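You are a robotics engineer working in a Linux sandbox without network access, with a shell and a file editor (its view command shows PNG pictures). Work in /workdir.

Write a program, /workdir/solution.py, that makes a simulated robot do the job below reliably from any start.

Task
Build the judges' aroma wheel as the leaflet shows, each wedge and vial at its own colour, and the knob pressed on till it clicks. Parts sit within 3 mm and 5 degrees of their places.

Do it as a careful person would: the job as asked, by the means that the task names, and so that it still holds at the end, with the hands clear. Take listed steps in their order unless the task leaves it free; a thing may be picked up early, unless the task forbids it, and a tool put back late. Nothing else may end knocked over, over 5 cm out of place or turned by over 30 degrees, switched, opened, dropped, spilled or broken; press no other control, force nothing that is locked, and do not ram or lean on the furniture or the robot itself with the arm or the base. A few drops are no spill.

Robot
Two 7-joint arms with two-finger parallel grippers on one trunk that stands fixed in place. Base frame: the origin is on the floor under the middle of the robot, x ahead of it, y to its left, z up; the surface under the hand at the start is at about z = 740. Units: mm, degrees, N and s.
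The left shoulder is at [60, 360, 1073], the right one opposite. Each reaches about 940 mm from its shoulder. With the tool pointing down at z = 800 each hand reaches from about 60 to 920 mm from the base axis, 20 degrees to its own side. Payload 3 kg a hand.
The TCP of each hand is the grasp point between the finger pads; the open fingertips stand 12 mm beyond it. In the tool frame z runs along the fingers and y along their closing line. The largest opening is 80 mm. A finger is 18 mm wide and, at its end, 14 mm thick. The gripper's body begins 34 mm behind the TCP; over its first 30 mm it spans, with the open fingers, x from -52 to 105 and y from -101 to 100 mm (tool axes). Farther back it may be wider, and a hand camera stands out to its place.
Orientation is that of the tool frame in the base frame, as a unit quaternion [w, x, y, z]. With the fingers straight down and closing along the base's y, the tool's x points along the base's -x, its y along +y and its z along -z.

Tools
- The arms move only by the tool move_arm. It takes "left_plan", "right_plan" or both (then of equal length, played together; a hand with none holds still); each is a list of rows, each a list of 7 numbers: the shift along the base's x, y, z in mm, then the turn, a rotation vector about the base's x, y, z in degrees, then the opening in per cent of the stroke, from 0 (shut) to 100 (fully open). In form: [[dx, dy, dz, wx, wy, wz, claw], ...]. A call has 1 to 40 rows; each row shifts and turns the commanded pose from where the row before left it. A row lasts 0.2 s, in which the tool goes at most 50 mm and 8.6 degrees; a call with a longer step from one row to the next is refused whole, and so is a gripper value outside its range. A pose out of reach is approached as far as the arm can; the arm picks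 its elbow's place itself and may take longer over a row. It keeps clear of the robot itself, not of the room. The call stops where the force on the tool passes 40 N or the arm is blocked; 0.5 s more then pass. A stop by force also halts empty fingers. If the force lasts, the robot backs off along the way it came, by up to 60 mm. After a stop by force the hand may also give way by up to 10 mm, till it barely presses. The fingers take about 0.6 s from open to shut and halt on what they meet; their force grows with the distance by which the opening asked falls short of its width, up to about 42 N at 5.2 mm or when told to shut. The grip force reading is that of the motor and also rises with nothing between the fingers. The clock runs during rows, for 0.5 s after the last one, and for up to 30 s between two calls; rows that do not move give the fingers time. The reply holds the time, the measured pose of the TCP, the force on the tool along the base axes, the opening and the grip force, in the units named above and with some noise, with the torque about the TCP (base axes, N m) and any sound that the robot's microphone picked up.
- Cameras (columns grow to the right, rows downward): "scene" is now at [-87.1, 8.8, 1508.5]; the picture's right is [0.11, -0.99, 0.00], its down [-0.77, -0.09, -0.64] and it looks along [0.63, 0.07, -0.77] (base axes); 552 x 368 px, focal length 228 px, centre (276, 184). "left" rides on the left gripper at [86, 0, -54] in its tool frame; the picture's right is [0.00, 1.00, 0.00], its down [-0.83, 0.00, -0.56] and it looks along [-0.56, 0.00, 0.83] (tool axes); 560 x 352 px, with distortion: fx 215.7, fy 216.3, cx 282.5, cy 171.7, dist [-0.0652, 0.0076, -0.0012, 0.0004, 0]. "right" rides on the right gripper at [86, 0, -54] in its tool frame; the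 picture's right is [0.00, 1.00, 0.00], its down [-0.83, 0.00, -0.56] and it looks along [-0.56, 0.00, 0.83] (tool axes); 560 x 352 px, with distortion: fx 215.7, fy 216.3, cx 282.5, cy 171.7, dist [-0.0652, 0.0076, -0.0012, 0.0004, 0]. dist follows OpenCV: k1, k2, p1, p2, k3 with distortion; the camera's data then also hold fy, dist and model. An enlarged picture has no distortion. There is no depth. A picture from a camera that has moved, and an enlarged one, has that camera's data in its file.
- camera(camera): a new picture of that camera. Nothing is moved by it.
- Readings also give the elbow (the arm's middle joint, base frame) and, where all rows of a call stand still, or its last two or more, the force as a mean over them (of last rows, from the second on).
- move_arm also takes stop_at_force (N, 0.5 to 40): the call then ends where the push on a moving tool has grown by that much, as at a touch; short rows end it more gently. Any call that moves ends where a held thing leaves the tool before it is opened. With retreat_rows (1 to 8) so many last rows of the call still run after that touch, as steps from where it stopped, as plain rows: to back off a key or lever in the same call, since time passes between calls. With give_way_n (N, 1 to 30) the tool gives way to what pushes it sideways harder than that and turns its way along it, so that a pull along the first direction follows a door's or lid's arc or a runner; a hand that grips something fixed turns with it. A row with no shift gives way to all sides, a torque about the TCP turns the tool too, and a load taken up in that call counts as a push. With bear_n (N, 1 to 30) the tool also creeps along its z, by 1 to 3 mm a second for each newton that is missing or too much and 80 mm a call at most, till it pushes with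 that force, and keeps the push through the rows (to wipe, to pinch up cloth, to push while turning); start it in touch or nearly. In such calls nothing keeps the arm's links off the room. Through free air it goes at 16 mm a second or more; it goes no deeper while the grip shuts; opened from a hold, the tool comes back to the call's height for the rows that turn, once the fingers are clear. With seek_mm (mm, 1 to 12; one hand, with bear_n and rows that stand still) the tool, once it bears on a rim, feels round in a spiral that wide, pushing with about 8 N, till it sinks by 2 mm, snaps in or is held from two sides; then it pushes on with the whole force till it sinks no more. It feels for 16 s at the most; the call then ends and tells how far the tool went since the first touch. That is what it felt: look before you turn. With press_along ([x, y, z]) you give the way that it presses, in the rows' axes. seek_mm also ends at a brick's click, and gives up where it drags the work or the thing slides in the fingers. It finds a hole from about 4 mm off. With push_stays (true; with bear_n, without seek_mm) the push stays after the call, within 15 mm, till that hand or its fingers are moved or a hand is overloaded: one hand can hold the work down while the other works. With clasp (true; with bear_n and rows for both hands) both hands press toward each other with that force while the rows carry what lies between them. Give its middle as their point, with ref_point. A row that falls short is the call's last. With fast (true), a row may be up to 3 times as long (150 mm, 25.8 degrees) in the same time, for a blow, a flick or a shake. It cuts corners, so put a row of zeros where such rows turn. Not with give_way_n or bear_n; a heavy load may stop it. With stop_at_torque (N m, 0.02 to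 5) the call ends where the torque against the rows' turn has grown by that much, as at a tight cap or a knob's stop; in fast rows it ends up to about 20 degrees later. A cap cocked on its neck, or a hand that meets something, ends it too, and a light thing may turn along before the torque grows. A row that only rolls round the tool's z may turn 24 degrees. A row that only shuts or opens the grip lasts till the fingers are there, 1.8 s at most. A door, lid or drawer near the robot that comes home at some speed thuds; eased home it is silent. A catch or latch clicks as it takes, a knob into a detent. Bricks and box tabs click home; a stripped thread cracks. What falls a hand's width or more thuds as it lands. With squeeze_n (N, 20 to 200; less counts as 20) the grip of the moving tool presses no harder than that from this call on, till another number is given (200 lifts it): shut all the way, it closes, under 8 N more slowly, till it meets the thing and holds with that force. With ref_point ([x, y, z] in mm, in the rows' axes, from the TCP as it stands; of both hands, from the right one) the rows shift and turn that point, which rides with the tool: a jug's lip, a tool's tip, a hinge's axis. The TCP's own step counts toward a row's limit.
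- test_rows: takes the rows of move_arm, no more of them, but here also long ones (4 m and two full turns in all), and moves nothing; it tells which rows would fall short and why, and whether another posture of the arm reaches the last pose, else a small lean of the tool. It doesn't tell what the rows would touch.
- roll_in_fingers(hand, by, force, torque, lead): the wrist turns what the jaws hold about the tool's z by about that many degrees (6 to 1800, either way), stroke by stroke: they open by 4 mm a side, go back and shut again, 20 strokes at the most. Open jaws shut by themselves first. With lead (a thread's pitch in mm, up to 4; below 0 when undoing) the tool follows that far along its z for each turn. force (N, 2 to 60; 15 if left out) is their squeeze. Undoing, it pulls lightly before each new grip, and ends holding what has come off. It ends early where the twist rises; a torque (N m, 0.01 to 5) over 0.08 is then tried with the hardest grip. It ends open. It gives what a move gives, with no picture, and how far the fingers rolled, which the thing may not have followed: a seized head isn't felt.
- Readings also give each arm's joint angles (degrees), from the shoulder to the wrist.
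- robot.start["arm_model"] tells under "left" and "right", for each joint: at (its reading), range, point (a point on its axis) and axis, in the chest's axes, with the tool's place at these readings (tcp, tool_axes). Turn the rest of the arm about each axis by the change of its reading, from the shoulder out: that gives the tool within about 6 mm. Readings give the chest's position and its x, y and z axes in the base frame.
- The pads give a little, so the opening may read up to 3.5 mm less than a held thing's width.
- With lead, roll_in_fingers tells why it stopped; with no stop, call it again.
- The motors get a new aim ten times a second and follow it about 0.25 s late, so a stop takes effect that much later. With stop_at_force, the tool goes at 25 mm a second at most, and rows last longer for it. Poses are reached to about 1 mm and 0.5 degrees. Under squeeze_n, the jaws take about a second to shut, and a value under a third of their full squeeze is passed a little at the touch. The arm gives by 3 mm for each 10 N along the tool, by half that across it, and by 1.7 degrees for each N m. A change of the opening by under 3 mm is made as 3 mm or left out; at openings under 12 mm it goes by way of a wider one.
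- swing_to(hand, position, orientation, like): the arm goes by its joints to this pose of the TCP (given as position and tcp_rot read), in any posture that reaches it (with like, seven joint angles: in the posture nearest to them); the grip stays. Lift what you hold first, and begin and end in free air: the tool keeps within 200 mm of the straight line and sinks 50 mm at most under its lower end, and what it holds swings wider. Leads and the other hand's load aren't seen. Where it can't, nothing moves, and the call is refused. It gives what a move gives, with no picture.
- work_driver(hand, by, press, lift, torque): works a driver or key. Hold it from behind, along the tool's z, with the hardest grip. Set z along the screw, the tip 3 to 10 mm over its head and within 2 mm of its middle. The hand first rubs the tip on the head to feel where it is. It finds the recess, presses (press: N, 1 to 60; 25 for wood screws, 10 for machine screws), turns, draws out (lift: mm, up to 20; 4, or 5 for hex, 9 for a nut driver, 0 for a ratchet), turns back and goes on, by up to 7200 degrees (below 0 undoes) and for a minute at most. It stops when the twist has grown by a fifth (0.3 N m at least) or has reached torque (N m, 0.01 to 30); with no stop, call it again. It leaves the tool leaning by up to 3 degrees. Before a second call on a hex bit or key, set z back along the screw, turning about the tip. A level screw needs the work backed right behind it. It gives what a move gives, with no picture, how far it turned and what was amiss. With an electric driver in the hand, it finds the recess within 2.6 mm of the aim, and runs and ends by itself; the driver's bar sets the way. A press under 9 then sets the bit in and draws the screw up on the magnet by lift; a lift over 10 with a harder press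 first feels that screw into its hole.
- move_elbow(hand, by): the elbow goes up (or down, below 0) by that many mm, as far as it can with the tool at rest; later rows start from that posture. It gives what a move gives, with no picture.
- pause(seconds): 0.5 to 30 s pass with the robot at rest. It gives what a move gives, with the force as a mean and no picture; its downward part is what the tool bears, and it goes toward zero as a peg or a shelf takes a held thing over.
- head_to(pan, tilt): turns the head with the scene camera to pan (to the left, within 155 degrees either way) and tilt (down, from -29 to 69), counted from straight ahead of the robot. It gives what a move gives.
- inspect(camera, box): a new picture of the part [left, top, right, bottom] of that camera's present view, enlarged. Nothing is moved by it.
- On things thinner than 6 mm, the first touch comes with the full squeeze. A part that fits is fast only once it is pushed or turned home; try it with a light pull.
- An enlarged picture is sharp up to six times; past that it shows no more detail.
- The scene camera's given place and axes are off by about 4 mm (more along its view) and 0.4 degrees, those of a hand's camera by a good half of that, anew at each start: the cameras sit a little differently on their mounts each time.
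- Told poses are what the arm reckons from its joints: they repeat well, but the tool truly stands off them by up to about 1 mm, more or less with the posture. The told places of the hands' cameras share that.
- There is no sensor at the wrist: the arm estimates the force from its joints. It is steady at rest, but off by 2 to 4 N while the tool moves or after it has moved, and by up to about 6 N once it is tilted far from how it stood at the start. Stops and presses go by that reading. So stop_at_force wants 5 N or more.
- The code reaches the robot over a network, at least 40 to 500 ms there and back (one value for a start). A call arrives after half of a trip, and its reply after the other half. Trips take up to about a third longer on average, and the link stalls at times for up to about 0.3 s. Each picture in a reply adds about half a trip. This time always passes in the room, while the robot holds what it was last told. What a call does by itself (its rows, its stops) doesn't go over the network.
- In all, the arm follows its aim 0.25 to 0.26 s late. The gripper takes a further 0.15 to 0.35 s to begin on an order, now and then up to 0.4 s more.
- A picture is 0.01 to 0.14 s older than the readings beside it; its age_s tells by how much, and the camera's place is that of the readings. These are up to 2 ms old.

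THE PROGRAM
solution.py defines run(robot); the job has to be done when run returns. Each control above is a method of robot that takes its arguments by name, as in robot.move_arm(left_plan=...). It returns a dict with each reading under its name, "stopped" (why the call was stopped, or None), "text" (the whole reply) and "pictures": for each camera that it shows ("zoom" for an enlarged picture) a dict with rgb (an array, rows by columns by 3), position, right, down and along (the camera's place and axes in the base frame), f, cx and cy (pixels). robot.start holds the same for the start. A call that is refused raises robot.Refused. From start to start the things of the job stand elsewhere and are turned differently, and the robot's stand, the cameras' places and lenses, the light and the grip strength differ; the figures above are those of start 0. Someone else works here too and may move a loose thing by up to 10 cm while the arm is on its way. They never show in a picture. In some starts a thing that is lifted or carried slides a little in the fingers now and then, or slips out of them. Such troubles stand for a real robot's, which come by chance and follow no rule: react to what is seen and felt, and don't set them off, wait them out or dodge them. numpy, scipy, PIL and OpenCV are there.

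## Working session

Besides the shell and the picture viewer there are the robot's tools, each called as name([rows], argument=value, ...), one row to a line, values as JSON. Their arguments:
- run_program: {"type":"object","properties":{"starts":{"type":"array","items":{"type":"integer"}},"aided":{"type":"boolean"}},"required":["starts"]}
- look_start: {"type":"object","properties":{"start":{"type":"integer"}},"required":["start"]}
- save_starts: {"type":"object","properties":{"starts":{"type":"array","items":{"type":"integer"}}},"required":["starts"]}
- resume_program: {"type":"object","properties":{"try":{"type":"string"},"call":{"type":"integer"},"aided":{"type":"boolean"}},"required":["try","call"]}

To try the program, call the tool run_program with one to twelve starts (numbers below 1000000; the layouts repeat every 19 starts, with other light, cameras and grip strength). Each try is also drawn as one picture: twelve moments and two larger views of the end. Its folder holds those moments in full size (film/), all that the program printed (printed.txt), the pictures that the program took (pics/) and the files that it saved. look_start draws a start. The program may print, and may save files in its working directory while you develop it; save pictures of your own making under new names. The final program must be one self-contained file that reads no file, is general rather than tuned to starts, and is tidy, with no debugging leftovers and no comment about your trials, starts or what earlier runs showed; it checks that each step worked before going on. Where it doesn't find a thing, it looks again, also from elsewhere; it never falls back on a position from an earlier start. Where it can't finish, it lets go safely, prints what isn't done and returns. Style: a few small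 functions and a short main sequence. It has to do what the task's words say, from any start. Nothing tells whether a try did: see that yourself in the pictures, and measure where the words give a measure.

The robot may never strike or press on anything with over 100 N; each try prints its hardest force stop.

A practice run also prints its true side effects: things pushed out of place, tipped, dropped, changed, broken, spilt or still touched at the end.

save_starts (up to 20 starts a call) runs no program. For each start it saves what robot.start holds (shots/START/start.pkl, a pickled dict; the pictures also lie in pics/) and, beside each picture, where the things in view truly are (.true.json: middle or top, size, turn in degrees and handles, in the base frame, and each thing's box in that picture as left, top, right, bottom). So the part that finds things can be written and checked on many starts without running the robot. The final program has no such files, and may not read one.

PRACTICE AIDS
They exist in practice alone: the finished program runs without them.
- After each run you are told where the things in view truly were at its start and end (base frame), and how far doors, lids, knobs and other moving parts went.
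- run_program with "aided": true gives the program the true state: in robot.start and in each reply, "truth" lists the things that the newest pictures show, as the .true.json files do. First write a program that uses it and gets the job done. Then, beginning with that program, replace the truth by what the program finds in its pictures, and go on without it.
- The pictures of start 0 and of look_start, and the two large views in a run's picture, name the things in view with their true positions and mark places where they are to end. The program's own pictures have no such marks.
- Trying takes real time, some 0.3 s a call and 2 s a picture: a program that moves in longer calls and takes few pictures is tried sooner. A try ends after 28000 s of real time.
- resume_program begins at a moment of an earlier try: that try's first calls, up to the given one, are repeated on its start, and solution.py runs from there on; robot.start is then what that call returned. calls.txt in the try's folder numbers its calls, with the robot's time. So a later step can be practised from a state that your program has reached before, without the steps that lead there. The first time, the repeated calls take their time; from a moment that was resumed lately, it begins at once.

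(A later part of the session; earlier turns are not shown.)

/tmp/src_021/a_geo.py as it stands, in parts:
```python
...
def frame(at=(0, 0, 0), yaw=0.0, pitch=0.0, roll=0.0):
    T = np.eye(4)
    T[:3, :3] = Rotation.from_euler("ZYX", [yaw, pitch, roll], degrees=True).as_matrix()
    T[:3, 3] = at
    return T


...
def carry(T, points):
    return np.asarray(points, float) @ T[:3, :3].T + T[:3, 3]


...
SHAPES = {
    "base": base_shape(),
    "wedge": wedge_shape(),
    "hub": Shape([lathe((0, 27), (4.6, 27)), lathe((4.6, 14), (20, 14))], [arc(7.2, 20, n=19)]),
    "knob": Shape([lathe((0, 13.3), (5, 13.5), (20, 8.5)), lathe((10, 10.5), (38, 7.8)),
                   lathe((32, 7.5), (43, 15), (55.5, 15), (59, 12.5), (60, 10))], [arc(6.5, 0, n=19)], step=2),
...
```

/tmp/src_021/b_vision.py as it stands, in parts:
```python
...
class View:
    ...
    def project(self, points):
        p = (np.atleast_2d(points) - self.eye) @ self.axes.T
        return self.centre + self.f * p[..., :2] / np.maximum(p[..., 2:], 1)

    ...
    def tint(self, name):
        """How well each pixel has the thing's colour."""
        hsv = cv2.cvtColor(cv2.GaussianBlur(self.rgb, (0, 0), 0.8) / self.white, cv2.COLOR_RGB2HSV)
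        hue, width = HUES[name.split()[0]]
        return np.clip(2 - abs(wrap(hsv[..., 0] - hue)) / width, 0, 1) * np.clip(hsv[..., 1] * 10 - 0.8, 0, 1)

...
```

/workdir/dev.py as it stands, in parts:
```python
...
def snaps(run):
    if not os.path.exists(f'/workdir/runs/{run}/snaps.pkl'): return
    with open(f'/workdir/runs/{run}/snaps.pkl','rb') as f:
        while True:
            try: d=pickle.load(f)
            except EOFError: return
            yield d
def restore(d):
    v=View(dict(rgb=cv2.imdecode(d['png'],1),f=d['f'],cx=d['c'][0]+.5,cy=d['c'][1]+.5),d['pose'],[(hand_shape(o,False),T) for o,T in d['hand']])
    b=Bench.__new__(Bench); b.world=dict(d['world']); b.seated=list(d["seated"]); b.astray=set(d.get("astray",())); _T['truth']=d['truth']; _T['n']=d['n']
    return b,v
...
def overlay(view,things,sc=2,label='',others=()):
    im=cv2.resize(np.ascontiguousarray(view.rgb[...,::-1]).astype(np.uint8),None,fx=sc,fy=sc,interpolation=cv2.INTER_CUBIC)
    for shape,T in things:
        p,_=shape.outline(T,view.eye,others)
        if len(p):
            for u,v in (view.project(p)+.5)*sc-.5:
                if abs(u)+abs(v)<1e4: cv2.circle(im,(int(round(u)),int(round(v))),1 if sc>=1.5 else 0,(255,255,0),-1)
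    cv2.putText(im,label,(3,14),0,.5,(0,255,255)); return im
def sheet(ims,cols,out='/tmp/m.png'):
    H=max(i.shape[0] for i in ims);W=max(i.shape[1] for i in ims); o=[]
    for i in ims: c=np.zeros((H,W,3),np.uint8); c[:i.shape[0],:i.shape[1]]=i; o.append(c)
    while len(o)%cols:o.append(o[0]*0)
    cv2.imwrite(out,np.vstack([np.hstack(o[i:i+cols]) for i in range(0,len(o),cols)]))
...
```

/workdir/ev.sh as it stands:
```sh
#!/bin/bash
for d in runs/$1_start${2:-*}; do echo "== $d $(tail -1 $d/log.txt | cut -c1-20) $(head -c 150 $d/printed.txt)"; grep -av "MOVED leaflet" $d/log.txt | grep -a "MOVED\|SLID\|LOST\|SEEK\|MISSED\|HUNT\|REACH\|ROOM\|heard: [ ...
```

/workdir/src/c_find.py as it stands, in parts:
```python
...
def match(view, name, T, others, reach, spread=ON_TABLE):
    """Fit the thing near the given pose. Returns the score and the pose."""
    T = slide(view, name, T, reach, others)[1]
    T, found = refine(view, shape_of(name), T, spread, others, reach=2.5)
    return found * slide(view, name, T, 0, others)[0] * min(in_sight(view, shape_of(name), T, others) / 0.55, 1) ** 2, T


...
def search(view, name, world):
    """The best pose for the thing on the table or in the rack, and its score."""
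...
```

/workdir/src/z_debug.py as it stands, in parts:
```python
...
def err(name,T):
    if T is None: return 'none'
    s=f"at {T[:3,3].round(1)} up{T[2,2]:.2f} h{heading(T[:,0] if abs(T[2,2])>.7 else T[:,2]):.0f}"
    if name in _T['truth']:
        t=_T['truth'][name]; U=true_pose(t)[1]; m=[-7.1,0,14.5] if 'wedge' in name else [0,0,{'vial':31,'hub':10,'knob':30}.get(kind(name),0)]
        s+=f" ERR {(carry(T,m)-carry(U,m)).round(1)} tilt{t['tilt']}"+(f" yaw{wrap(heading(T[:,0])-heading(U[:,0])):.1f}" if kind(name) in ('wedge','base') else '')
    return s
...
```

run_program(starts=[80,86,96,97,98,99,21,23,24,25], aided=true)

```text
start 80: the program ran to its end; ended at 634 s after 304 calls; force stops 0; side effects: none; picture: runs/027_start80/film.png
truly, at the start (base frame, mm): purple wedge middle [843.0, 217.0, 754.0], turned -74.0 degrees; purple aroma vial middle [481.0, -509.0, 771.0], turned 155.0 degrees; red wedge middle [698.0, -428.0, 754.0], turned 124.0 degrees; red aroma vial middle [387.0, -322.0, 771.0], turned -176.0 degrees; yellow wedge middle [542.0, 71.0, 754.0], turned -172.0 degrees; yellow aroma vial middle [555.0, -657.0, 771.0], turned 131.0 degrees; green wedge middle [678.0, 220.0, 754.0], turned 153.0 degrees; green aroma vial middle [478.0, -423.0, 771.0], turned -149.0 degrees; brown wedge middle [708.0, 66.0, 754.0], turned 21.0 degrees; brown aroma vial middle [471.0, -320.0, 771.0], turned 156.0 degrees; brass hub middle [368.0, -184.0, 750.0], turned -118.0 degrees; centre knob middle [698.0, -637.0, 754.0], turned -146.0 degrees; vial rack middle [545.0, -440.0, 751.0], turned -90.0 degrees; aroma wheel base middle [610.0, -150.0, 769.0], turned -90.0 degrees; leaflet middle [892.0, -230.0, 873.0],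 turned -91.0 degrees
truly, at the end (base frame, mm): purple wedge middle [554.0, -150.0, 768.0], turned -90.0 degrees; purple aroma vial middle [546.0, -150.0, 794.0], turned -19.0 degrees; red wedge middle [593.0, -203.0, 768.0], turned -18.0 degrees; red aroma vial middle [591.0, -210.0, 794.0], turned -155.0 degrees; yellow wedge middle [655.0, -183.0, 768.0], turned 54.0 degrees; yellow aroma vial middle [661.0, -187.0, 794.0], turned 64.0 degrees; green wedge middle [656.0, -117.0, 768.0], turned 126.0 degrees; green aroma vial middle [662.0, -112.0, 794.0], turned -121.0 degrees; brown wedge middle [593.0, -97.0, 768.0], turned -162.0 degrees; brown aroma vial middle [591.0, -90.0, 794.0], turned -165.0 degrees; brass hub middle [610.0, -151.0, 773.0], turned -87.0 degrees; centre knob middle [610.0, -150.0, 813.0], turned -61.0 degrees; vial rack middle [545.0, -440.0, 751.0], turned -90.0 degrees
The aroma wheel is built.

start 86: the program ran to its end; ended at 888 s after 491 calls; force stops 0; side effects: none; picture: runs/027_start86/film.png
truly, at the start (base frame, mm): purple wedge middle [768.0, 296.0, 754.0], turned 78.0 degrees; purple aroma vial middle [491.0, -466.0, 771.0], turned 152.0 degrees; red wedge middle [742.0, -327.0, 754.0], turned -126.0 degrees; red aroma vial middle [426.0, -273.0, 771.0], turned -57.0 degrees; yellow wedge middle [581.0, 133.0, 754.0], turned -134.0 degrees; yellow aroma vial middle [463.0, -545.0, 771.0], turned 148.0 degrees; green wedge middle [619.0, 353.0, 754.0], turned 162.0 degrees; green aroma vial middle [400.0, -350.0, 771.0], turned 138.0 degrees; brown wedge middle [780.0, 100.0, 754.0], turned 178.0 degrees; brown aroma vial middle [641.0, -322.0, 771.0], turned 53.0 degrees; brass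 hub middle [723.0, -474.0, 750.0], turned -56.0 degrees; centre knob middle [735.0, -568.0, 754.0], turned -167.0 degrees; vial rack middle [595.0, -390.0, 751.0], turned -90.0 degrees; aroma wheel base middle [660.0, -100.0, 769.0], turned -90.0 degrees
truly, at the end (base frame, mm): purple wedge middle [603.0, -100.0, 768.0], turned -90.0 degrees; purple aroma vial middle [597.0, -100.0, 794.0], turned -99.0 degrees; red wedge middle [642.0, -154.0, 768.0], turned -18.0 degrees; red aroma vial middle [640.0, -160.0, 794.0], turned 16.0 degrees; yellow wedge middle [706.0, -134.0, 768.0], turned 54.0 degrees; yellow aroma vial middle [712.0, -138.0, 794.0], turned 79.0 degrees; green wedge middle [706.0, -67.0, 768.0], turned 126.0 degrees; green aroma vial middle [712.0, -62.0, 794.0], turned 171.0 degrees; brown wedge middle [642.0, -47.0, 768.0], turned -162.0 degrees; brown aroma vial middle [640.0, -40.0, 794.0], turned -23.0 degrees; brass hub middle [660.0, -100.0, 773.0], turned -26.0 degrees; centre knob middle [660.0, -100.0, 813.0], turned -30.0 degrees; vial rack middle [595.0, -390.0, 751.0], turned -90.0 degrees
The aroma wheel is built.

start 96: the program ran to its end; ended at 864 s after 467 calls; force stops 0; side effects: none; picture: runs/027_start96/film.png
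truly, at the start (base frame, mm): purple wedge middle [838.0, 326.0, 754.0], turned 124.0 degrees; purple aroma vial middle [570.0, -407.0, 771.0], turned 129.0 degrees; red wedge middle [795.0, -313.0, 754.0], turned 69.0 degrees; red aroma vial middle [458.0, -131.0, 771.0], turned -20.0 degrees; yellow wedge middle [512.0, 68.0, 754.0], turned 19.0 degrees; yellow aroma vial middle [723.0, -504.0, 771.0], turned 141.0 degrees; green wedge middle [518.0, 303.0, 754.0], turned 4.0 degrees; green aroma vial middle [611.0, -339.0, 771.0], turned 126.0 degrees; brown wedge middle [738.0, 174.0, 754.0], turned 178.0 degrees; brown aroma vial middle [572.0, -229.0, 771.0], turned -144.0 degrees; brass hub middle [438.0, -290.0, 750.0], turned -165.0 degrees; centre knob middle [812.0, -467.0, 754.0], turned -74.0 degrees; aroma wheel base middle [710.0, -50.0, 769.0], turned -90.0 degrees; vial rack middle [645.0, -340.0, 751.0], turned -90.0 degrees
truly, at the end (base frame, mm): purple wedge middle [653.0, -50.0, 768.0], turned -90.0 degrees; purple aroma vial middle [654.0, -5.0, 784.0], turned 130.0 degrees; red wedge middle [692.0, -104.0, 768.0], turned -19.0 degrees; red aroma vial middle [690.0, -111.0, 794.0], turned 4.0 degrees; yellow wedge middle [756.0, -84.0, 768.0], turned 55.0 degrees; yellow aroma vial middle [763.0, -88.0, 794.0], turned 92.0 degrees; green wedge middle [756.0, -17.0, 768.0], turned 126.0 degrees; green aroma vial middle [761.0, -12.0, 794.0], turned 85.0 degrees; brown wedge middle [693.0, 3.0, 768.0], turned -162.0 degrees; brown aroma vial middle [691.0, 11.0, 794.0], turned -36.0 degrees; brass hub middle [710.0, -50.0, 773.0], turned -124.0 degrees; centre knob middle [710.0, -50.0, 813.0], turned -102.0 degrees
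Stopped: DEV LIMIT. Not done: purple vial.

start 97: the program ran to its end; ended at 687 s after 342 calls; force stops 0; side effects: none; picture: runs/027_start97/film.png
truly, at the start (base frame, mm): purple wedge middle [850.0, 288.0, 754.0], turned 179.0 degrees; purple aroma vial middle [702.0, -441.0, 771.0], turned -71.0 degrees; red wedge middle [747.0, -336.0, 754.0], turned 159.0 degrees; red aroma vial middle [458.0, -254.0, 771.0], turned -177.0 degrees; yellow wedge middle [583.0, 83.0, 754.0], turned 90.0 degrees; yellow aroma vial middle [524.0, -514.0, 771.0], turned 124.0 degrees; green wedge middle [538.0, 230.0, 754.0], turned 70.0 degrees; green aroma vial middle [496.0, -407.0, 771.0], turned 174.0 degrees; brown wedge middle [717.0, 99.0, 754.0], turned 114.0 degrees; brown aroma vial middle [522.0, -311.0, 771.0], turned 3.0 degrees; brass hub middle [722.0, -551.0, 750.0], turned 6.0 degrees; centre knob middle [875.0, -394.0, 754.0], turned -131.0 degrees; vial rack middle [595.0, -390.0, 751.0], turned -90.0 degrees; aroma wheel base middle [660.0, -100.0, 769.0], turned -90.0 degrees; leaflet middle [994.0, -103.0, 873.0], turned -82.0 degrees
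truly, at the end (base frame, mm): purple wedge middle [603.0, -100.0, 768.0], turned -90.0 degrees; purple aroma vial middle [702.0, -441.0, 771.0], turned -71.0 degrees; red wedge middle [642.0, -153.0, 768.0], turned -18.0 degrees; red aroma vial middle [458.0, -254.0, 771.0], turned -177.0 degrees; yellow wedge middle [705.0, -133.0, 768.0], turned 54.0 degrees; yellow aroma vial middle [524.0, -514.0, 771.0], turned 124.0 degrees; green wedge middle [706.0, -67.0, 768.0], turned 127.0 degrees; green aroma vial middle [496.0, -407.0, 771.0], turned 174.0 degrees; brown wedge middle [643.0, -47.0, 768.0], turned -162.0 degrees; brown aroma vial middle [522.0, -311.0, 771.0], turned 3.0 degrees; brass hub middle [659.0, -100.0, 773.0], turned 107.0 degrees; centre knob middle [603.0, -74.0, 777.0], turned 94.0 degrees; vial rack middle [595.0, -390.0, 751.0], turned -90.0 degrees
Stopped: DEV LIMIT. Not done: knob, brown vial, green vial, yellow vial, red vial, purple vial.

start 98: the program ran to its end; ended at 678 s after 361 calls; force stops 0; side effects: none; picture: runs/027_start98/film.png
truly, at the start (base frame, mm): purple wedge middle [686.0, 362.0, 754.0], turned -74.0 degrees; purple aroma vial middle [587.0, -357.0, 771.0], turned -88.0 degrees; red wedge middle [751.0, -247.0, 754.0], turned -106.0 degrees; red aroma vial middle [516.0, -231.0, 771.0], turned -118.0 degrees; yellow wedge middle [556.0, 161.0, 754.0], turned -157.0 degrees; yellow aroma vial middle [502.0, -386.0, 771.0], turned 78.0 degrees; green wedge middle [469.0, 333.0, 754.0], turned -141.0 degrees; green aroma vial middle [463.0, -247.0, 771.0], turned 55.0 degrees; brown wedge middle [741.0, 189.0, 754.0], turned 2.0 degrees; brown aroma vial middle [620.0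, -254.0, 771.0], turned -19.0 degrees; brass hub middle [790.0, -431.0, 750.0], turned 50.0 degrees; centre knob middle [700.0, -386.0, 754.0], turned -117.0 degrees; aroma wheel base middle [610.0, -50.0, 769.0], turned -90.0 degrees; vial rack middle [429.0, -224.0, 751.0], turned -104.0 degrees; leaflet middle [965.0, -80.0, 873.0], turned -84.0 degrees
truly, at the end (base frame, mm): purple wedge middle [554.0, -50.0, 768.0], turned -90.0 degrees; purple aroma vial middle [547.0, -50.0, 794.0], turned 68.0 degrees; red wedge middle [593.0, -103.0, 768.0], turned -18.0 degrees; red aroma vial middle [591.0, -111.0, 794.0], turned -124.0 degrees; yellow wedge middle [656.0, -84.0, 768.0], turned 54.0 degrees; yellow aroma vial middle [662.0, -88.0, 794.0], turned -19.0 degrees; green wedge middle [655.0, -17.0, 768.0], turned 126.0 degrees; green aroma vial middle [661.0, -12.0, 794.0], turned 31.0 degrees; brown wedge middle [592.0, 4.0, 768.0], turned -161.0 degrees; brown aroma vial middle [590.0, 10.0, 794.0], turned -61.0 degrees; brass hub middle [611.0, -50.0, 773.0], turned 116.0 degrees; centre knob middle [610.0, -50.0, 813.0], turned -115.0 degrees
The aroma wheel is built.

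start 99: the program ran to its end; ended at 806 s after 446 calls; force stops 0; side effects: none; picture: runs/027_start99/film.png
truly, at the start (base frame, mm): purple wedge middle [843.0, 217.0, 754.0], turned -74.0 degrees; purple aroma vial middle [481.0, -509.0, 771.0], turned 155.0 degrees; red wedge middle [698.0, -428.0, 754.0], turned 124.0 degrees; red aroma vial middle [387.0, -322.0, 771.0], turned -176.0 degrees; yellow wedge middle [542.0, 72.0, 754.0], turned -172.0 degrees; yellow aroma vial middle [555.0, -657.0, 771.0], turned 131.0 degrees; green wedge middle [678.0, 220.0, 754.0], turned 153.0 degrees; green aroma vial middle [478.0, -423.0, 771.0], turned -149.0 degrees; brown wedge middle [708.0, 67.0, 754.0], turned 21.0 degrees; brown aroma vial middle [471.0, -320.0, 771.0], turned 156.0 degrees; brass hub middle [368.0, -184.0, 750.0], turned -118.0 degrees; centre knob middle [698.0, -637.0, 754.0], turned -146.0 degrees; vial rack middle [545.0, -440.0, 751.0], turned -90.0 degrees; aroma wheel base middle [610.0, -150.0, 769.0], turned -90.0 degrees; leaflet middle [892.0, -230.0, 873.0], turned -91.0 degrees
truly, at the end (base frame, mm): purple wedge middle [554.0, -150.0, 768.0], turned -90.0 degrees; purple aroma vial middle [546.0, -149.0, 794.0], turned -55.0 degrees; red wedge middle [592.0, -203.0, 768.0], turned -18.0 degrees; red aroma vial middle [590.0, -209.0, 794.0], turned -154.0 degrees; yellow wedge middle [657.0, -183.0, 768.0], turned 54.0 degrees; yellow aroma vial middle [662.0, -187.0, 794.0], turned -89.0 degrees; green wedge middle [656.0, -117.0, 768.0], turned 125.0 degrees; green aroma vial middle [663.0, -112.0, 794.0], turned -127.0 degrees; brown wedge middle [592.0, -96.0, 768.0], turned -162.0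 degrees; brown aroma vial middle [590.0, -89.0, 794.0], turned -167.0 degrees; brass hub middle [611.0, -150.0, 773.0], turned -83.0 degrees; centre knob middle [610.0, -150.0, 813.0], turned -33.0 degrees; vial rack middle [545.0, -440.0, 751.0], turned -90.0 degrees
The aroma wheel is built.

start 21: the program ran to its end; ended at 535 s after 297 calls; force stops 0; side effects: none; picture: runs/027_start21/film.png
truly, at the start (base frame, mm): purple wedge middle [850.0, 288.0, 754.0], turned 179.0 degrees; purple aroma vial middle [702.0, -441.0, 771.0], turned -71.0 degrees; red wedge middle [747.0, -337.0, 754.0], turned 159.0 degrees; red aroma vial middle [458.0, -254.0, 771.0], turned -177.0 degrees; yellow wedge middle [583.0, 83.0, 754.0], turned 90.0 degrees; yellow aroma vial middle [524.0, -514.0, 771.0], turned 124.0 degrees; green wedge middle [538.0, 230.0, 754.0], turned 70.0 degrees; green aroma vial middle [496.0, -408.0, 771.0], turned 174.0 degrees; brown wedge middle [717.0, 99.0, 754.0], turned 114.0 degrees; brown aroma vial middle [522.0, -311.0, 771.0], turned 3.0 degrees; brass hub middle [722.0, -551.0, 750.0], turned 6.0 degrees; centre knob middle [875.0, -394.0, 754.0], turned -131.0 degrees; vial rack middle [595.0, -390.0, 751.0], turned -90.0 degrees; aroma wheel base middle [660.0, -100.0, 769.0], turned -90.0 degrees
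truly, at the end (base frame, mm): purple wedge middle [604.0, -101.0, 768.0], turned -90.0 degrees; purple aroma vial middle [596.0, -101.0, 794.0], turned 60.0 degrees; red wedge middle [642.0, -153.0, 768.0], turned -18.0 degrees; red aroma vial middle [641.0, -161.0, 794.0], turned -131.0 degrees; yellow wedge middle [706.0, -133.0, 768.0], turned 54.0 degrees; yellow aroma vial middle [712.0, -137.0, 794.0], turned 63.0 degrees; green wedge middle [706.0, -67.0, 768.0], turned 127.0 degrees; green aroma vial middle [711.0, -62.0, 794.0], turned 158.0 degrees; brown wedge middle [642.0, -46.0, 768.0], turned -161.0 degrees; brown aroma vial middle [640.0, -40.0, 794.0], turned 44.0 degrees; brass hub middle [660.0, -100.0, 773.0], turned 26.0 degrees; centre knob middle [660.0, -100.0, 813.0], turned -101.0 degrees; vial rack middle [595.0, -390.0, 751.0], turned -90.0 degrees
The aroma wheel is built.

start 23: the program ran to its end; ended at 688 s after 305 calls; force stops 0; side effects: none; picture: runs/027_start23/film.png
truly, at the start (base frame, mm): purple wedge middle [843.0, 217.0, 754.0], turned -74.0 degrees; purple aroma vial middle [481.0, -509.0, 771.0], turned 155.0 degrees; red wedge middle [698.0, -428.0, 754.0], turned 124.0 degrees; red aroma vial middle [387.0, -322.0, 771.0], turned -176.0 degrees; yellow wedge middle [542.0, 72.0, 754.0], turned -172.0 degrees; yellow aroma vial middle [555.0, -657.0, 771.0], turned 131.0 degrees; green wedge middle [678.0, 220.0, 754.0], turned 153.0 degrees; green aroma vial middle [478.0, -423.0, 771.0], turned -149.0 degrees; brown wedge middle [708.0, 67.0, 754.0], turned 21.0 degrees; brown aroma vial middle [471.0, -320.0, 771.0], turned 156.0 degrees; brass hub middle [368.0, -184.0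, 750.0], turned -118.0 degrees; centre knob middle [698.0, -637.0, 754.0], turned -146.0 degrees; vial rack middle [545.0, -440.0, 751.0], turned -90.0 degrees; aroma wheel base middle [610.0, -150.0, 769.0], turned -90.0 degrees
truly, at the end (base frame, mm): purple wedge middle [554.0, -150.0, 768.0], turned -90.0 degrees; purple aroma vial middle [481.0, -509.0, 771.0], turned 155.0 degrees; red wedge middle [592.0, -203.0, 768.0], turned -18.0 degrees; red aroma vial middle [387.0, -322.0, 771.0], turned -176.0 degrees; yellow wedge middle [656.0, -184.0, 768.0], turned 54.0 degrees; yellow aroma vial middle [555.0, -657.0, 771.0], turned 131.0 degrees; green wedge middle [657.0, -117.0, 768.0], turned 126.0 degrees; green aroma vial middle [478.0, -423.0, 771.0], turned -149.0 degrees; brown wedge middle [593.0, -97.0, 768.0], turned -162.0 degrees; brown aroma vial middle [471.0, -320.0, 771.0], turned 156.0 degrees; brass hub middle [610.0, -149.0, 773.0], turned -77.0 degrees; centre knob middle [698.0, -637.0, 754.0], turned -146.0 degrees; vial rack middle [537.0, -440.0, 751.0], turned -89.0 degrees
Stopped: DEV LIMIT. Not done: knob, brown vial, green vial, yellow vial, red vial, purple vial.

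start 24: the program ran to its end; ended at 713 s after 376 calls; force stops 0; side effects: none; picture: runs/027_start24/film.png
truly, at the start (base frame, mm): purple wedge middle [682.0, 301.0, 754.0], turned -110.0 degrees; purple aroma vial middle [545.0, -492.0, 776.0], turned -90.0 degrees; red wedge middle [675.0, -378.0, 754.0], turned -105.0 degrees; red aroma vial middle [418.0, -186.0, 771.0], turned -118.0 degrees; yellow wedge middle [450.0, 35.0, 754.0], turned -179.0 degrees; yellow aroma vial middle [629.0, -518.0, 771.0], turned 131.0 degrees; green wedge middle [396.0, 185.0, 754.0], turned -17.0 degrees; green aroma vial middle [413.0, -339.0, 771.0], turned 116.0 degrees; brown wedge middle [612.0, 134.0, 754.0], turned 157.0 degrees; brown aroma vial middle [467.0, -413.0, 771.0], turned 140.0 degrees; brass hub middle [392.0, -561.0, 750.0], turned 19.0 degrees; centre knob middle [705.0, -606.0, 754.0], turned 143.0 degrees; aroma wheel base middle [610.0, -150.0, 769.0], turned -90.0 degrees; vial rack middle [545.0, -440.0, 751.0], turned -90.0 degrees; leaflet middle [861.0, -256.0, 873.0], turned -88.0 degrees
truly, at the end (base frame, mm): purple wedge middle [553.0, -151.0, 768.0], turned -90.0 degrees; purple aroma vial middle [546.0, -151.0, 794.0], turned 12.0 degrees; red wedge middle [593.0, -203.0, 768.0], turned -18.0 degrees; red aroma vial middle [591.0, -210.0, 794.0], turned -87.0 degrees; yellow wedge middle [656.0, -183.0, 768.0], turned 54.0 degrees; yellow aroma vial middle [662.0, -187.0, 794.0], turned 74.0 degrees; green wedge middle [656.0, -117.0, 768.0], turned 127.0 degrees; green aroma vial middle [662.0, -113.0, 794.0], turned 91.0 degrees; brown wedge middle [593.0, -97.0, 768.0], turned -162.0 degrees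; brown aroma vial middle [591.0, -90.0, 794.0], turned 152.0 degrees; brass hub middle [610.0, -151.0, 773.0], turned 90.0 degrees; centre knob middle [610.0, -150.0, 813.0], turned -104.0 degrees; vial rack middle [545.0, -440.0, 751.0], turned -90.0 degrees
The aroma wheel is built.

start 25: the program ran to its end; ended at 1025 s after 480 calls; force stops 0; side effects: none; picture: runs/027_start25/film.png
truly, at the start (base frame, mm): purple wedge middle [840.0, 359.0, 754.0], turned 163.0 degrees; purple aroma vial middle [780.0, -480.0, 771.0], turned -8.0 degrees; red wedge middle [852.0, -343.0, 754.0], turned 83.0 degrees; red aroma vial middle [750.0, -317.0, 771.0], turned -57.0 degrees; yellow wedge middle [672.0, 171.0, 754.0], turned -179.0 degrees; yellow aroma vial middle [769.0, -436.0, 771.0], turned 167.0 degrees; green wedge middle [647.0, 306.0, 754.0], turned -64.0 degrees; green aroma vial middle [744.0, -366.0, 771.0], turned 46.0 degrees; brown wedge middle [858.0, 138.0, 754.0], turned -33.0 degrees; brown aroma vial middle [583.0, -355.0, 771.0], turned -155.0 degrees; brass hub middle [865.0, -468.0, 750.0], turned 54.0 degrees; centre knob middle [794.0, -569.0, 754.0], turned -128.0 degrees; vial rack middle [695.0, -390.0, 751.0], turned -90.0 degrees; aroma wheel base middle [760.0, -100.0, 769.0], turned -90.0 degrees
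truly, at the end (base frame, mm): purple wedge middle [705.0, -100.0, 768.0], turned -90.0 degrees; purple aroma vial middle [780.0, -480.0, 771.0], turned -8.0 degrees; red wedge middle [743.0, -154.0, 768.0], turned -18.0 degrees; red aroma vial middle [750.0, -317.0, 771.0], turned -57.0 degrees; yellow wedge middle [806.0, -133.0, 768.0], turned 54.0 degrees; yellow aroma vial middle [769.0, -436.0, 771.0], turned 167.0 degrees; green wedge middle [806.0, -66.0, 768.0], turned 126.0 degrees; green aroma vial middle [754.0, -135.0, 774.0], turned 74.0 degrees; brown wedge middle [743.0, -46.0, 768.0], turned -161.0 degrees; brown aroma vial middle [741.0, -38.0, 794.0], turned -56.0 degrees; brass hub middle [761.0, -100.0, 773.0], turned 25.0 degrees; centre knob middle [760.0, -100.0, 813.0], turned -102.0 degrees
Stopped: the green vial is not to be found. Not done: green vial, yellow vial, red vial, purple vial.
```

```bash
cd /workdir; N=30 W=170 ./ev.sh 027 23; grep -av "MOVED leaflet" runs/027_start23/log.txt | sed -n '/DONE hub/,$p' | grep -av "  move\|  stay\|elbow\|near \|\] base" | cut -c1-170 | head -70
```

```text
== runs/027_start23 [305 688s 1158r] end Stopped: DEV LIMIT. Not done: knob, brown vial, green vial, yellow vial, red vial, purple vial.
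[21 44s 77r] SABOTAGE low purple wedge 39.88
[24 49s 80r] LOST purple wedge
[53 101s 145r] SABOTAGE low red wedge 20.22
[56 106s 149r] LOST red wedge
[106 200s 269r] PUSH gap green wedge [1.3 0.4 1.8]
[117 223s 299r] SABOTAGE brown wedge [604.7 -72.1 837.3] [-5.9 78.7 96.8]
[119 226s 303r] LOST brown wedge
[154 294s 406r]   move left 19 {} [825.4 616.9 900. ] F[-0.5, -0.5, -0.5] o41.7 J[-13, 74, -22, 26, 21, 82, -23] left hand out of reach, approached as far as the arm can:
[155 294s 408r] HUNT knob
[200 399s 613r] MISSED knob
[202 402s 616r] HUNT knob
[206 409s 622r] MOVED rack [545.0, -440.0, 751.0] 0 -> [537.0, -440.0, 751.0] 0
[210 426s 665r]   move left 12 {} [824.3 619.9 902.6] F[-2.6, 1.2, -1.4] o41.7 J[-18, 70, -4, 31, 4, 79, -20] left hand out of reach, approached as far as the arm can: ro
[212 426s 681r] HUNT knob
[230 472s 791r] HUNT knob
[241 503s 851r] HUNT knob
[268 582s 1007r] ROOM knob
[279 617s 1048r] MISSED knob
[288 626s 1073r] HUNT knob
[304 674s 1153r] HUNT knob
[153 288s 400r] DONE hub
[155 294s 408r] update knob 0.05 at [924.3 522.3 753.4] up0.03 h-15 ERR [ 255.3 1151.4    0.3] tilt88
[155 294s 408r] HUNT knob
[162 302s 422r] find rack 0.60 at [ 547.3 -439.6  740. ] up1.00 h90 ERR [ 2.3  0.4 -0. ] tilt0
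[162 302s 424r] find brown vial 0.46 at [ 473.1 -319.9  740. ] up1.00 h-1 ERR [2.1 0.1 0. ] tilt0
[162 302s 426r] find green vial 0.42 at [ 480.  -422.7  740. ] up1.00 h-0 ERR [ 2.   0.3 -0. ] tilt0
[162 302s 428r] find yellow vial 0.47 at [ 558.5 -656.5  740. ] up1.00 h1 ERR [ 3.5  0.5 -0. ] tilt0
[162 302s 429r] find red vial 0.52 at [ 389.8 -321.8  740. ] up1.00 h0 ERR [ 2.8  0.2 -0. ] tilt0
[162 302s 430r] find purple vial 0.36 at [ 484.6 -508.   740. ] up1.00 h-0 ERR [ 3.6  1.  -0. ] tilt0
[162 302s 432r] find knob 0.19 at [ 670.4 -646.4  753.4] up0.03 h33 ERR [-2.5  7.1  0.3] tilt88
[165 319s 447r] update knob 0.00 none
[168 319s 466r]   exam piled knob 0.16 at [ 520.1 -330.8  760.8] up0.17 h-0 ERR [-148.3  306.1   11.9] tilt88
[168 319s 466r]   exam piled knob 0.16 at [ 520.1 -330.4  761.1] up0.17 h-0 ERR [-148.3  306.5   12.1] tilt88
[171 332s 473r] update knob 0.00 none
[174 332s 504r]   exam piled knob 0.22 at [ 517.4 -431.6  753.6] up0.41 h-0 ERR [-153.2  205.3   11.9] tilt88
[174 332s 504r]   exam piled knob 0.21 at [ 517.2 -408.   754.1] up0.41 h-0 ERR [-153.4  229.    12.4] tilt88
[174 332s 506r] plan knob right cost 15.88 tip -10  to [ 610.4 -150.8  784.9] 1.00
[177 347s 515r] update knob 0.03 at [ 514.  -417.5  753.6] up0.41 h2 ERR [-156.6  220.7   11.9] tilt88
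[182 347s 537r]   exam piled knob 0.20 at [ 529.7 -352.   793.4] up-0.17 h1 ERR [-138.7  285.5   34.2] tilt88
[182 347s 537r]   exam piled knob 0.19 at [ 525.  -518.6  771.9] up-0.18 h-0 ERR [-143.5  118.4   12.4] tilt88
[182 347s 538r] plan knob right cost 12.69 tip -50  to [400.4 -30.8 740. ] 1.00
[185 361s 545r] update knob 0.06 at [ 530.5 -357.7  793.4] up-0.17 h0 ERR [-137.9  279.5   34.2] tilt88
[188 361s 572r]   exam piled knob 0.21 at [ 552.5 -314.5  782.7] up-0.19 h-90 ERR [-145.5  293.    22.8] tilt88
[188 361s 572r]   exam piled knob 0.21 at [ 552.5 -314.5  782.7] up-0.19 h-90 ERR [-145.5  293.    22.8] tilt88
[188 361s 572r] plan knob right cost 25.46 tip 100  to [415.4  -4.8 752.5] 0.03
[192 379s 582r] update knob 0.05 at [ 552.4 -337.6  782.7] up-0.19 h-86 ERR [-143.6  270.    22.8] tilt88
[195 379s 603r]   exam piled knob 0.23 at [ 550.5 -353.2  808.9] up-0.68 h-90 ERR [-147.5  261.8   34.5] tilt88
[195 379s 603r]   exam piled knob 0.17 at [ 550.5 -353.4  809.1] up-0.68 h-90 ERR [-147.4  261.6   34.7] tilt88
[195 379s 604r] plan knob right cost 26.68 tip 110  to [415.4  -4.8 752.5] 0.03
[200 399s 613r] MISSED knob
[202 402s 616r] HUNT knob
[206 409s 622r] MOVED rack [545.0, -440.0, 751.0] 0 -> [537.0, -440.0, 751.0] 0
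[209 409s 633r] find rack 0.54 at [ 539.1 -439.6  740. ] up1.00 h92 ERR [ 2.1  0.4 -0. ] tilt0
[209 409s 638r] find brown vial 0.42 at [ 473.1 -319.8  740. ] up1.00 h-0 ERR [2.1 0.2 0. ] tilt0
[209 409s 645r] find green vial 0.40 at [ 480.  -422.4  740. ] up1.00 h0 ERR [2.  0.6 0. ] tilt0
[209 409s 649r] find yellow vial 0.48 at [ 558.5 -656.5  740. ] up1.00 h1 ERR [ 3.5  0.5 -0. ] tilt0
[209 409s 651r] find red vial 0.52 at [ 389.8 -321.8  740. ] up1.00 h0 ERR [2.8 0.2 0. ] tilt0
[209 409s 653r] find purple vial 0.38 at [ 484.7 -507.8  740. ] up1.00 h-0 ERR [ 3.7  1.2 -0. ] tilt0
[209 409s 655r] find knob 0.21 at [870.7 620.5 753.4] up0.03 h123 ERR [ 156.4 1282.7    0.3] tilt88
[211 426s 667r] update knob 0.05 at [923.5 523.5 753.4] up0.03 h-16 ERR [ 254.4 1152.5    0.3] tilt88
[212 426s 681r]   exam piled knob 0.00 at [874.6 622.7 751.2] up0.10 h126 ERR [ 159.2 1283.9    0.1] tilt88
[212 426s 681r]   exam piled knob 0.00 at [839.8 672.  755. ] up-0.02 h-56 ERR [ 158.5 1284.1    0.3] tilt88
[212 426s 681r] HUNT knob
[215 441s 692r] update knob 0.00 none
[218 441s 716r]   exam piled knob 0.23 at [ 515.6 -321.4  788.1] up-0.38 h-89 ERR [-181.9  287.8   22.7] tilt88
[218 441s 716r]   exam piled knob 0.18 at [ 515.5 -321.5  788.2] up-0.38 h-89 ERR [-181.9  287.8   22.8] tilt88
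[220 455s 722r] update knob 0.09 at [ 511.5 -309.7  788.1] up-0.38 h-86 ERR [-184.6  299.7   22.7] tilt88
[221 455s 724r]   exam table knob 0.03 at [ 512.  -313.9  788.2] up-0.38 h-86 ERR [-184.   295.5   22.8] tilt88
[221 455s 724r]   exam table knob 0.02 at [ 514.6 -369.8  765.3] up0.38 h93 ERR [-184.6  294.9   22.7] tilt88
[224 455s 754r]   exam piled knob 0.18 at [ 509.9 -311.1  777.3] up-0.05 h-88 ERR [-187.1  295.9   21.9] tilt88
[224 455s 754r]   exam piled knob 0.16 at [ 499.8 -312.5  801.2] up-0.06 h-89 ERR [-197.7  294.6   45.5] tilt88
[224 455s 754r] plan knob right cost 25.22 tip 90  to [415.4 -64.8 752.5] 0.03
[227 472s 763r] update knob 0.06 at [ 525.8 -333.   777.3] up-0.05 h-92 ERR [-173.4  274.    21.9] tilt88
[230 472s 791r]   exam piled knob 0.10 at [ 545.  -322.5  756.2] up0.65 h-121 ERR [-164.7  295.1   21.7] tilt88
[230 472s 791r]   exam piled knob 0.08 at [ 526.2 -337.9  773.2] up0.59 h-85 ERR [-169.9  274.8   36.8] tilt88
[230 472s 791r] HUNT knob
[232 487s 800r] update knob 0.06 at [ 512.5 -408.6  740. ] up1.00 h0 ERR [-185.5  228.4   16. ] tilt88
[235 487s 828r]   exam piled knob 0.17 at [ 502.2 -326.1  799.4] up-0.37 h-89 ERR [-195.4  283.1   34.2] tilt88
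[235 487s 828r]   exam piled knob 0.16 at [ 510.7 -321.5  788.4] up-0.37 h-89 ERR [-186.8  287.7   23.2] tilt88
[235 487s 829r] plan knob right cost 17.67 tip 100  to [415.4  -4.8 752.5] 0.03
[238 503s 835r] update knob 0.03 at [ 521.5 -344.3  799.4] up-0.37 h-88 ERR [-175.7  264.8   34.2] tilt88
[241 503s 851r]   exam piled knob 0.15 at [ 522.7 -352.1  800.2] up-0.74 h91 ERR [-174.7  264.6   24.1] tilt88
[241 503s 851r]   exam piled knob 0.12 at [ 513.8 -358.2  764.3] up0.07 h1 ERR [-154.3  279.3   12.6] tilt88
[241 503s 851r] HUNT knob
[247 518s 863r] find rack 0.55 at [ 539.2 -439.5  740. ] up1.00 h92 ERR [ 2.2  0.5 -0. ] tilt0
[247 518s 865r] find brown vial 0.42 at [ 473.3 -319.7  740. ] up1.00 h-0 ERR [2.3 0.3 0. ] tilt0
[247 518s 869r] find green vial 0.39 at [ 480.1 -422.4  740. ] up1.00 h0 ERR [ 2.1  0.6 -0. ] tilt0
[247 518s 874r] find yellow vial 0.45 at [ 558.6 -656.5  740. ] up1.00 h1 ERR [ 3.6  0.5 -0. ] tilt0
[247 518s 876r] find red vial 0.52 at [ 389.9 -321.8  740. ] up1.00 h0 ERR [ 2.9  0.2 -0. ] tilt0
[247 518s 880r] find purple vial 0.39 at [ 484.9 -507.9  740. ] up1.00 h-0 ERR [ 3.9  1.1 -0. ] tilt0
```

```bash
cd /workdir && grep -a "find\|camera\|base" runs/027_start23/log.txt | head -18 | cut -c1-150; cat > t43.py <<'E'
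from dev import *
ims=[]
for d in snaps('027_start23'):
    if d['tag']=='find' and len(ims)<2:
        b,v=restore(d); print(v.white, v.rgb.shape)
        s,T=search(v,'knob',b.world); print(s,err('knob',T))
        ims.append(overlay(v,[(SHAPES['knob'],T)],1,f"{s:.2f}"))
        ims.append(cv2.cvtColor((v.tint('knob')*255).astype(np.uint8),cv2.COLOR_GRAY2BGR))
sheet(ims,2)
E
python t43.py
```

```text
[5 8s 10r] camera right [ 82.4  -0.9 -53. ] 0.94
[6 8s 12r] camera left [ 85.1   0.9 -50.1] 0.95
[11 10s 20r] base [96.7 96.7 71.  96.7 73.7 96.7] 0.97 at [ 605.9 -150.6  739.9] up1.00 h-180
[11 10s 21r] find purple wedge 0.43 at [823.7 210.6 740. ] up1.00 h-164 ERR [-12.5  -4.4   0.5] tilt0 yaw0.3
[11 10s 22r] find red wedge 0.51 at [ 698.4 -421.9  740. ] up1.00 h35 ERR [-5.4  2.1  0.5] tilt0 yaw0.5
[11 10s 24r] find yellow wedge 0.47 at [534.8  76.3 740. ] up1.00 h99 ERR [-6.1 -2.7  0.5] tilt0 yaw0.8
[11 10s 24r] find green wedge 0.57 at [672.1 222.  740. ] up1.00 h64 ERR [-9.1 -4.3  0.5] tilt0 yaw0.5
[11 10s 25r] find brown wedge 0.52 at [702.1  57.6 740. ] up1.00 h-68 ERR [-8.5 -2.8  0.5] tilt0 yaw0.6
[11 10s 26r] find rack 0.62 at [ 542.4 -439.2  739.9] up1.00 h90 ERR [-2.6  0.8 -0.1] tilt0
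[11 10s 28r] find brown vial 0.46 at [ 468.3 -319.7  740. ] up1.00 h-0 ERR [-2.7  0.3  0. ] tilt0
[11 10s 31r] find green vial 0.43 at [ 475.2 -422.3  740. ] up1.00 h0 ERR [-2.8  0.7 -0. ] tilt0
[11 10s 35r] find yellow vial 0.43 at [ 553.5 -655.8  740. ] up1.00 h0 ERR [-1.5  1.2 -0. ] tilt0
[11 10s 35r] find red vial 0.53 at [ 385.  -321.5  740. ] up1.00 h1 ERR [-2.   0.5 -0. ] tilt0
[11 10s 39r] find purple vial 0.36 at [ 479.7 -507.5  740. ] up1.00 h-0 ERR [-1.3  1.5 -0. ] tilt0
[11 10s 40r] find hub 0.57 at [ 365.3 -184.9  740. ] up1.00 h-1 ERR [-2.7 -0.9 -0. ] tilt0
[11 10s 43r] find knob 0.24 at [867.  620.9 753.4] up0.03 h123 ERR [ 152.8 1283.1    0.3] tilt88
[20 42s 75r] base [38.8 91.  91.  91.  65.8 44.9] 0.91 at [ 610.7 -149.7  740.8] up1.00 h-180 ERR [0.7 0.3 0.8] tilt0 yaw0.3
[30 54s 89r] base [97.2 97.2 97.4 97.2 97.6 73.9] 0.98 at [ 610.8 -150.1  740.7] up1.00 h-180 ERR [ 0.8 -0.1  0.7] tilt0 yaw0.1
[255. 255. 239.] (368, 552, 3)
0.15428281 at [ 554.6 -306.8  753.4] up0.03 h-105 ERR [-151.2  301.2    0.3] tilt88
```

View /tmp/m.png

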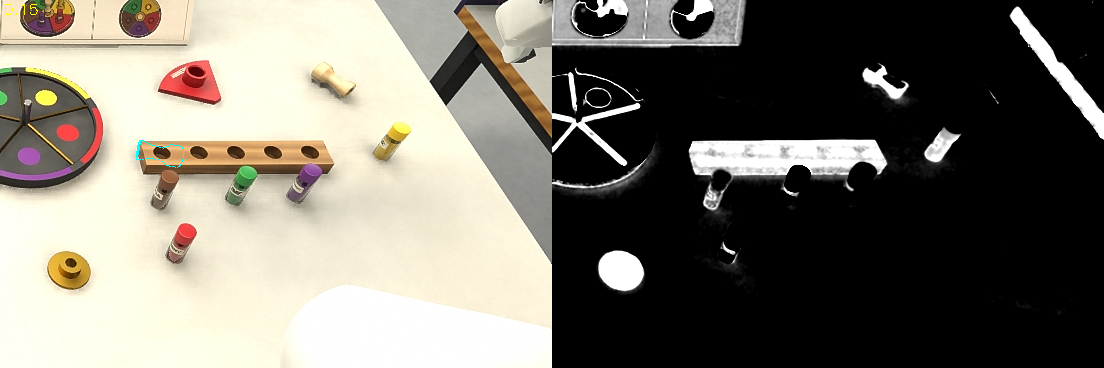

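```bash
cd /workdir && cat > t44.py <<'E'
import glob,re,collections,numpy as np
R=collections.defaultdict(dict)
for f in sorted(glob.glob('runs/0[12][0-9]_start*/log.txt')):
    run=f.split('/')[1]; s=int(run.split('start')[1])
    if int(run[:3])<17: continue
    for l in open(f,errors='ignore'):
        m=re.match(r'\[(\d+) .*?\] find (.*?) (\d\.\d\d) .*ERR \[(.*?)\]',l)
        if m and int(m[1])<16:
            e=np.array(m[4].split(),float); R[m[2].split()[-1]][(s,m[2])]=(float(m[3]),round(float(np.linalg.norm(e))),run)
for k,d in R.items():
    v=sorted((x[0],x[1],x[2],n) for (s,n),x in d.items()); print(k,len(v),'median',v[len(v)//2][0]); print('  ',v[:7]); print('  wrong',[x for x in v if x[1]>30])
E
python t44.py; cat > t43.py <<'E'
from dev import *
ims=[]
for d in snaps('027_start23'):
    if d['tag']=='find' and len(ims)<4:
        b,v=restore(d); print(v.white, v.rgb.shape)
        b.world['rack']=frame((542.4,-439.2,740),90)
        s,T=search(v,'knob',b.world); print(s,err('knob',T))
        ims.append(overlay(v,[(SHAPES['knob'],T)],1,f"{s:.2f}"))
        u,w=v.project(carry(T,SHAPES['knob'].middle))[0].astype(int)
        ims.append(cv2.resize(v.rgb[max(w-30,0):w+30,max(u-45,0):u+45,::-1].astype(np.uint8),None,fx=6,fy=6,interpolation=0))
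sheet(ims,2)
E
python t43.py
```

```text
wedge 395 median 0.57
   [(0.37, 2, '017_start29', 'red wedge'), (0.37, 9, '023_start63', 'red wedge'), (0.38, 3, '021_start67', 'red wedge'), (0.38, 6, '018_start41', 'red wedge'), (0.38, 14, '017_start36', 'red wedge'), (0.39, 5, '027_start98', 'red wedge'), (0.39, 16, '025_start89', 'brown wedge')]
  wrong []
vial 395 median 0.46
   [(0.32, 9, '018_start42', 'purple vial'), (0.33, 6, '020_start64', 'brown vial'), (0.33, 8, '024_start71', 'red vial'), (0.33, 9, '027_start80', 'purple vial'), (0.34, 5, '017_start33', 'red vial'), (0.34, 12, '026_start83', 'brown vial'), (0.34, 16, '026_start87', 'brown vial')]
  wrong []
hub 79 median 0.51
   [(0.38, 5, '020_start64', 'hub'), (0.38, 6, '019_start45', 'hub'), (0.38, 10, '026_start83', 'hub'), (0.39, 12, '017_start26', 'hub'), (0.41, 19, '019_start51', 'hub'), (0.42, 4, '018_start44', 'hub'), (0.42, 8, '023_start63', 'hub')]
  wrong []
knob 79 median 0.41
   [(0.24, 1292, '027_start23', 'knob'), (0.26, 16, '017_start36', 'knob'), (0.27, 8, '023_start63', 'knob'), (0.29, 13, '026_start93', 'knob'), (0.31, 13, '024_start74', 'knob'), (0.32, 2, '020_start55', 'knob'), (0.32, 4, '018_start44', 'knob')]
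  wrong [(0.24, 1292, '027_start23', 'knob')]
rack 33 median 0.62
   [(0.45, 9, '024_start71', 'rack'), (0.48, 18, '019_start52', 'rack'), (0.5, 11, '017_start36', 'rack'), (0.52, 7, '027_start80', 'rack'), (0.53, 9, '018_start42', 'rack'), (0.53, 9, '025_start90', 'rack'), (0.55, 15, '019_start48', 'rack')]
  wrong []
[255. 255. 239.] (368, 552, 3)
0.15891987 at [ 556.5 -656.1  740. ] up1.00 h-1 ERR [-141.5  -19.1   16. ] tilt88
[255. 255. 255.] (368, 552, 3)
0.23887543 at [867.  620.9 753.4] up0.03 h123 ERR [ 152.8 1283.1    0.3] tilt88
```

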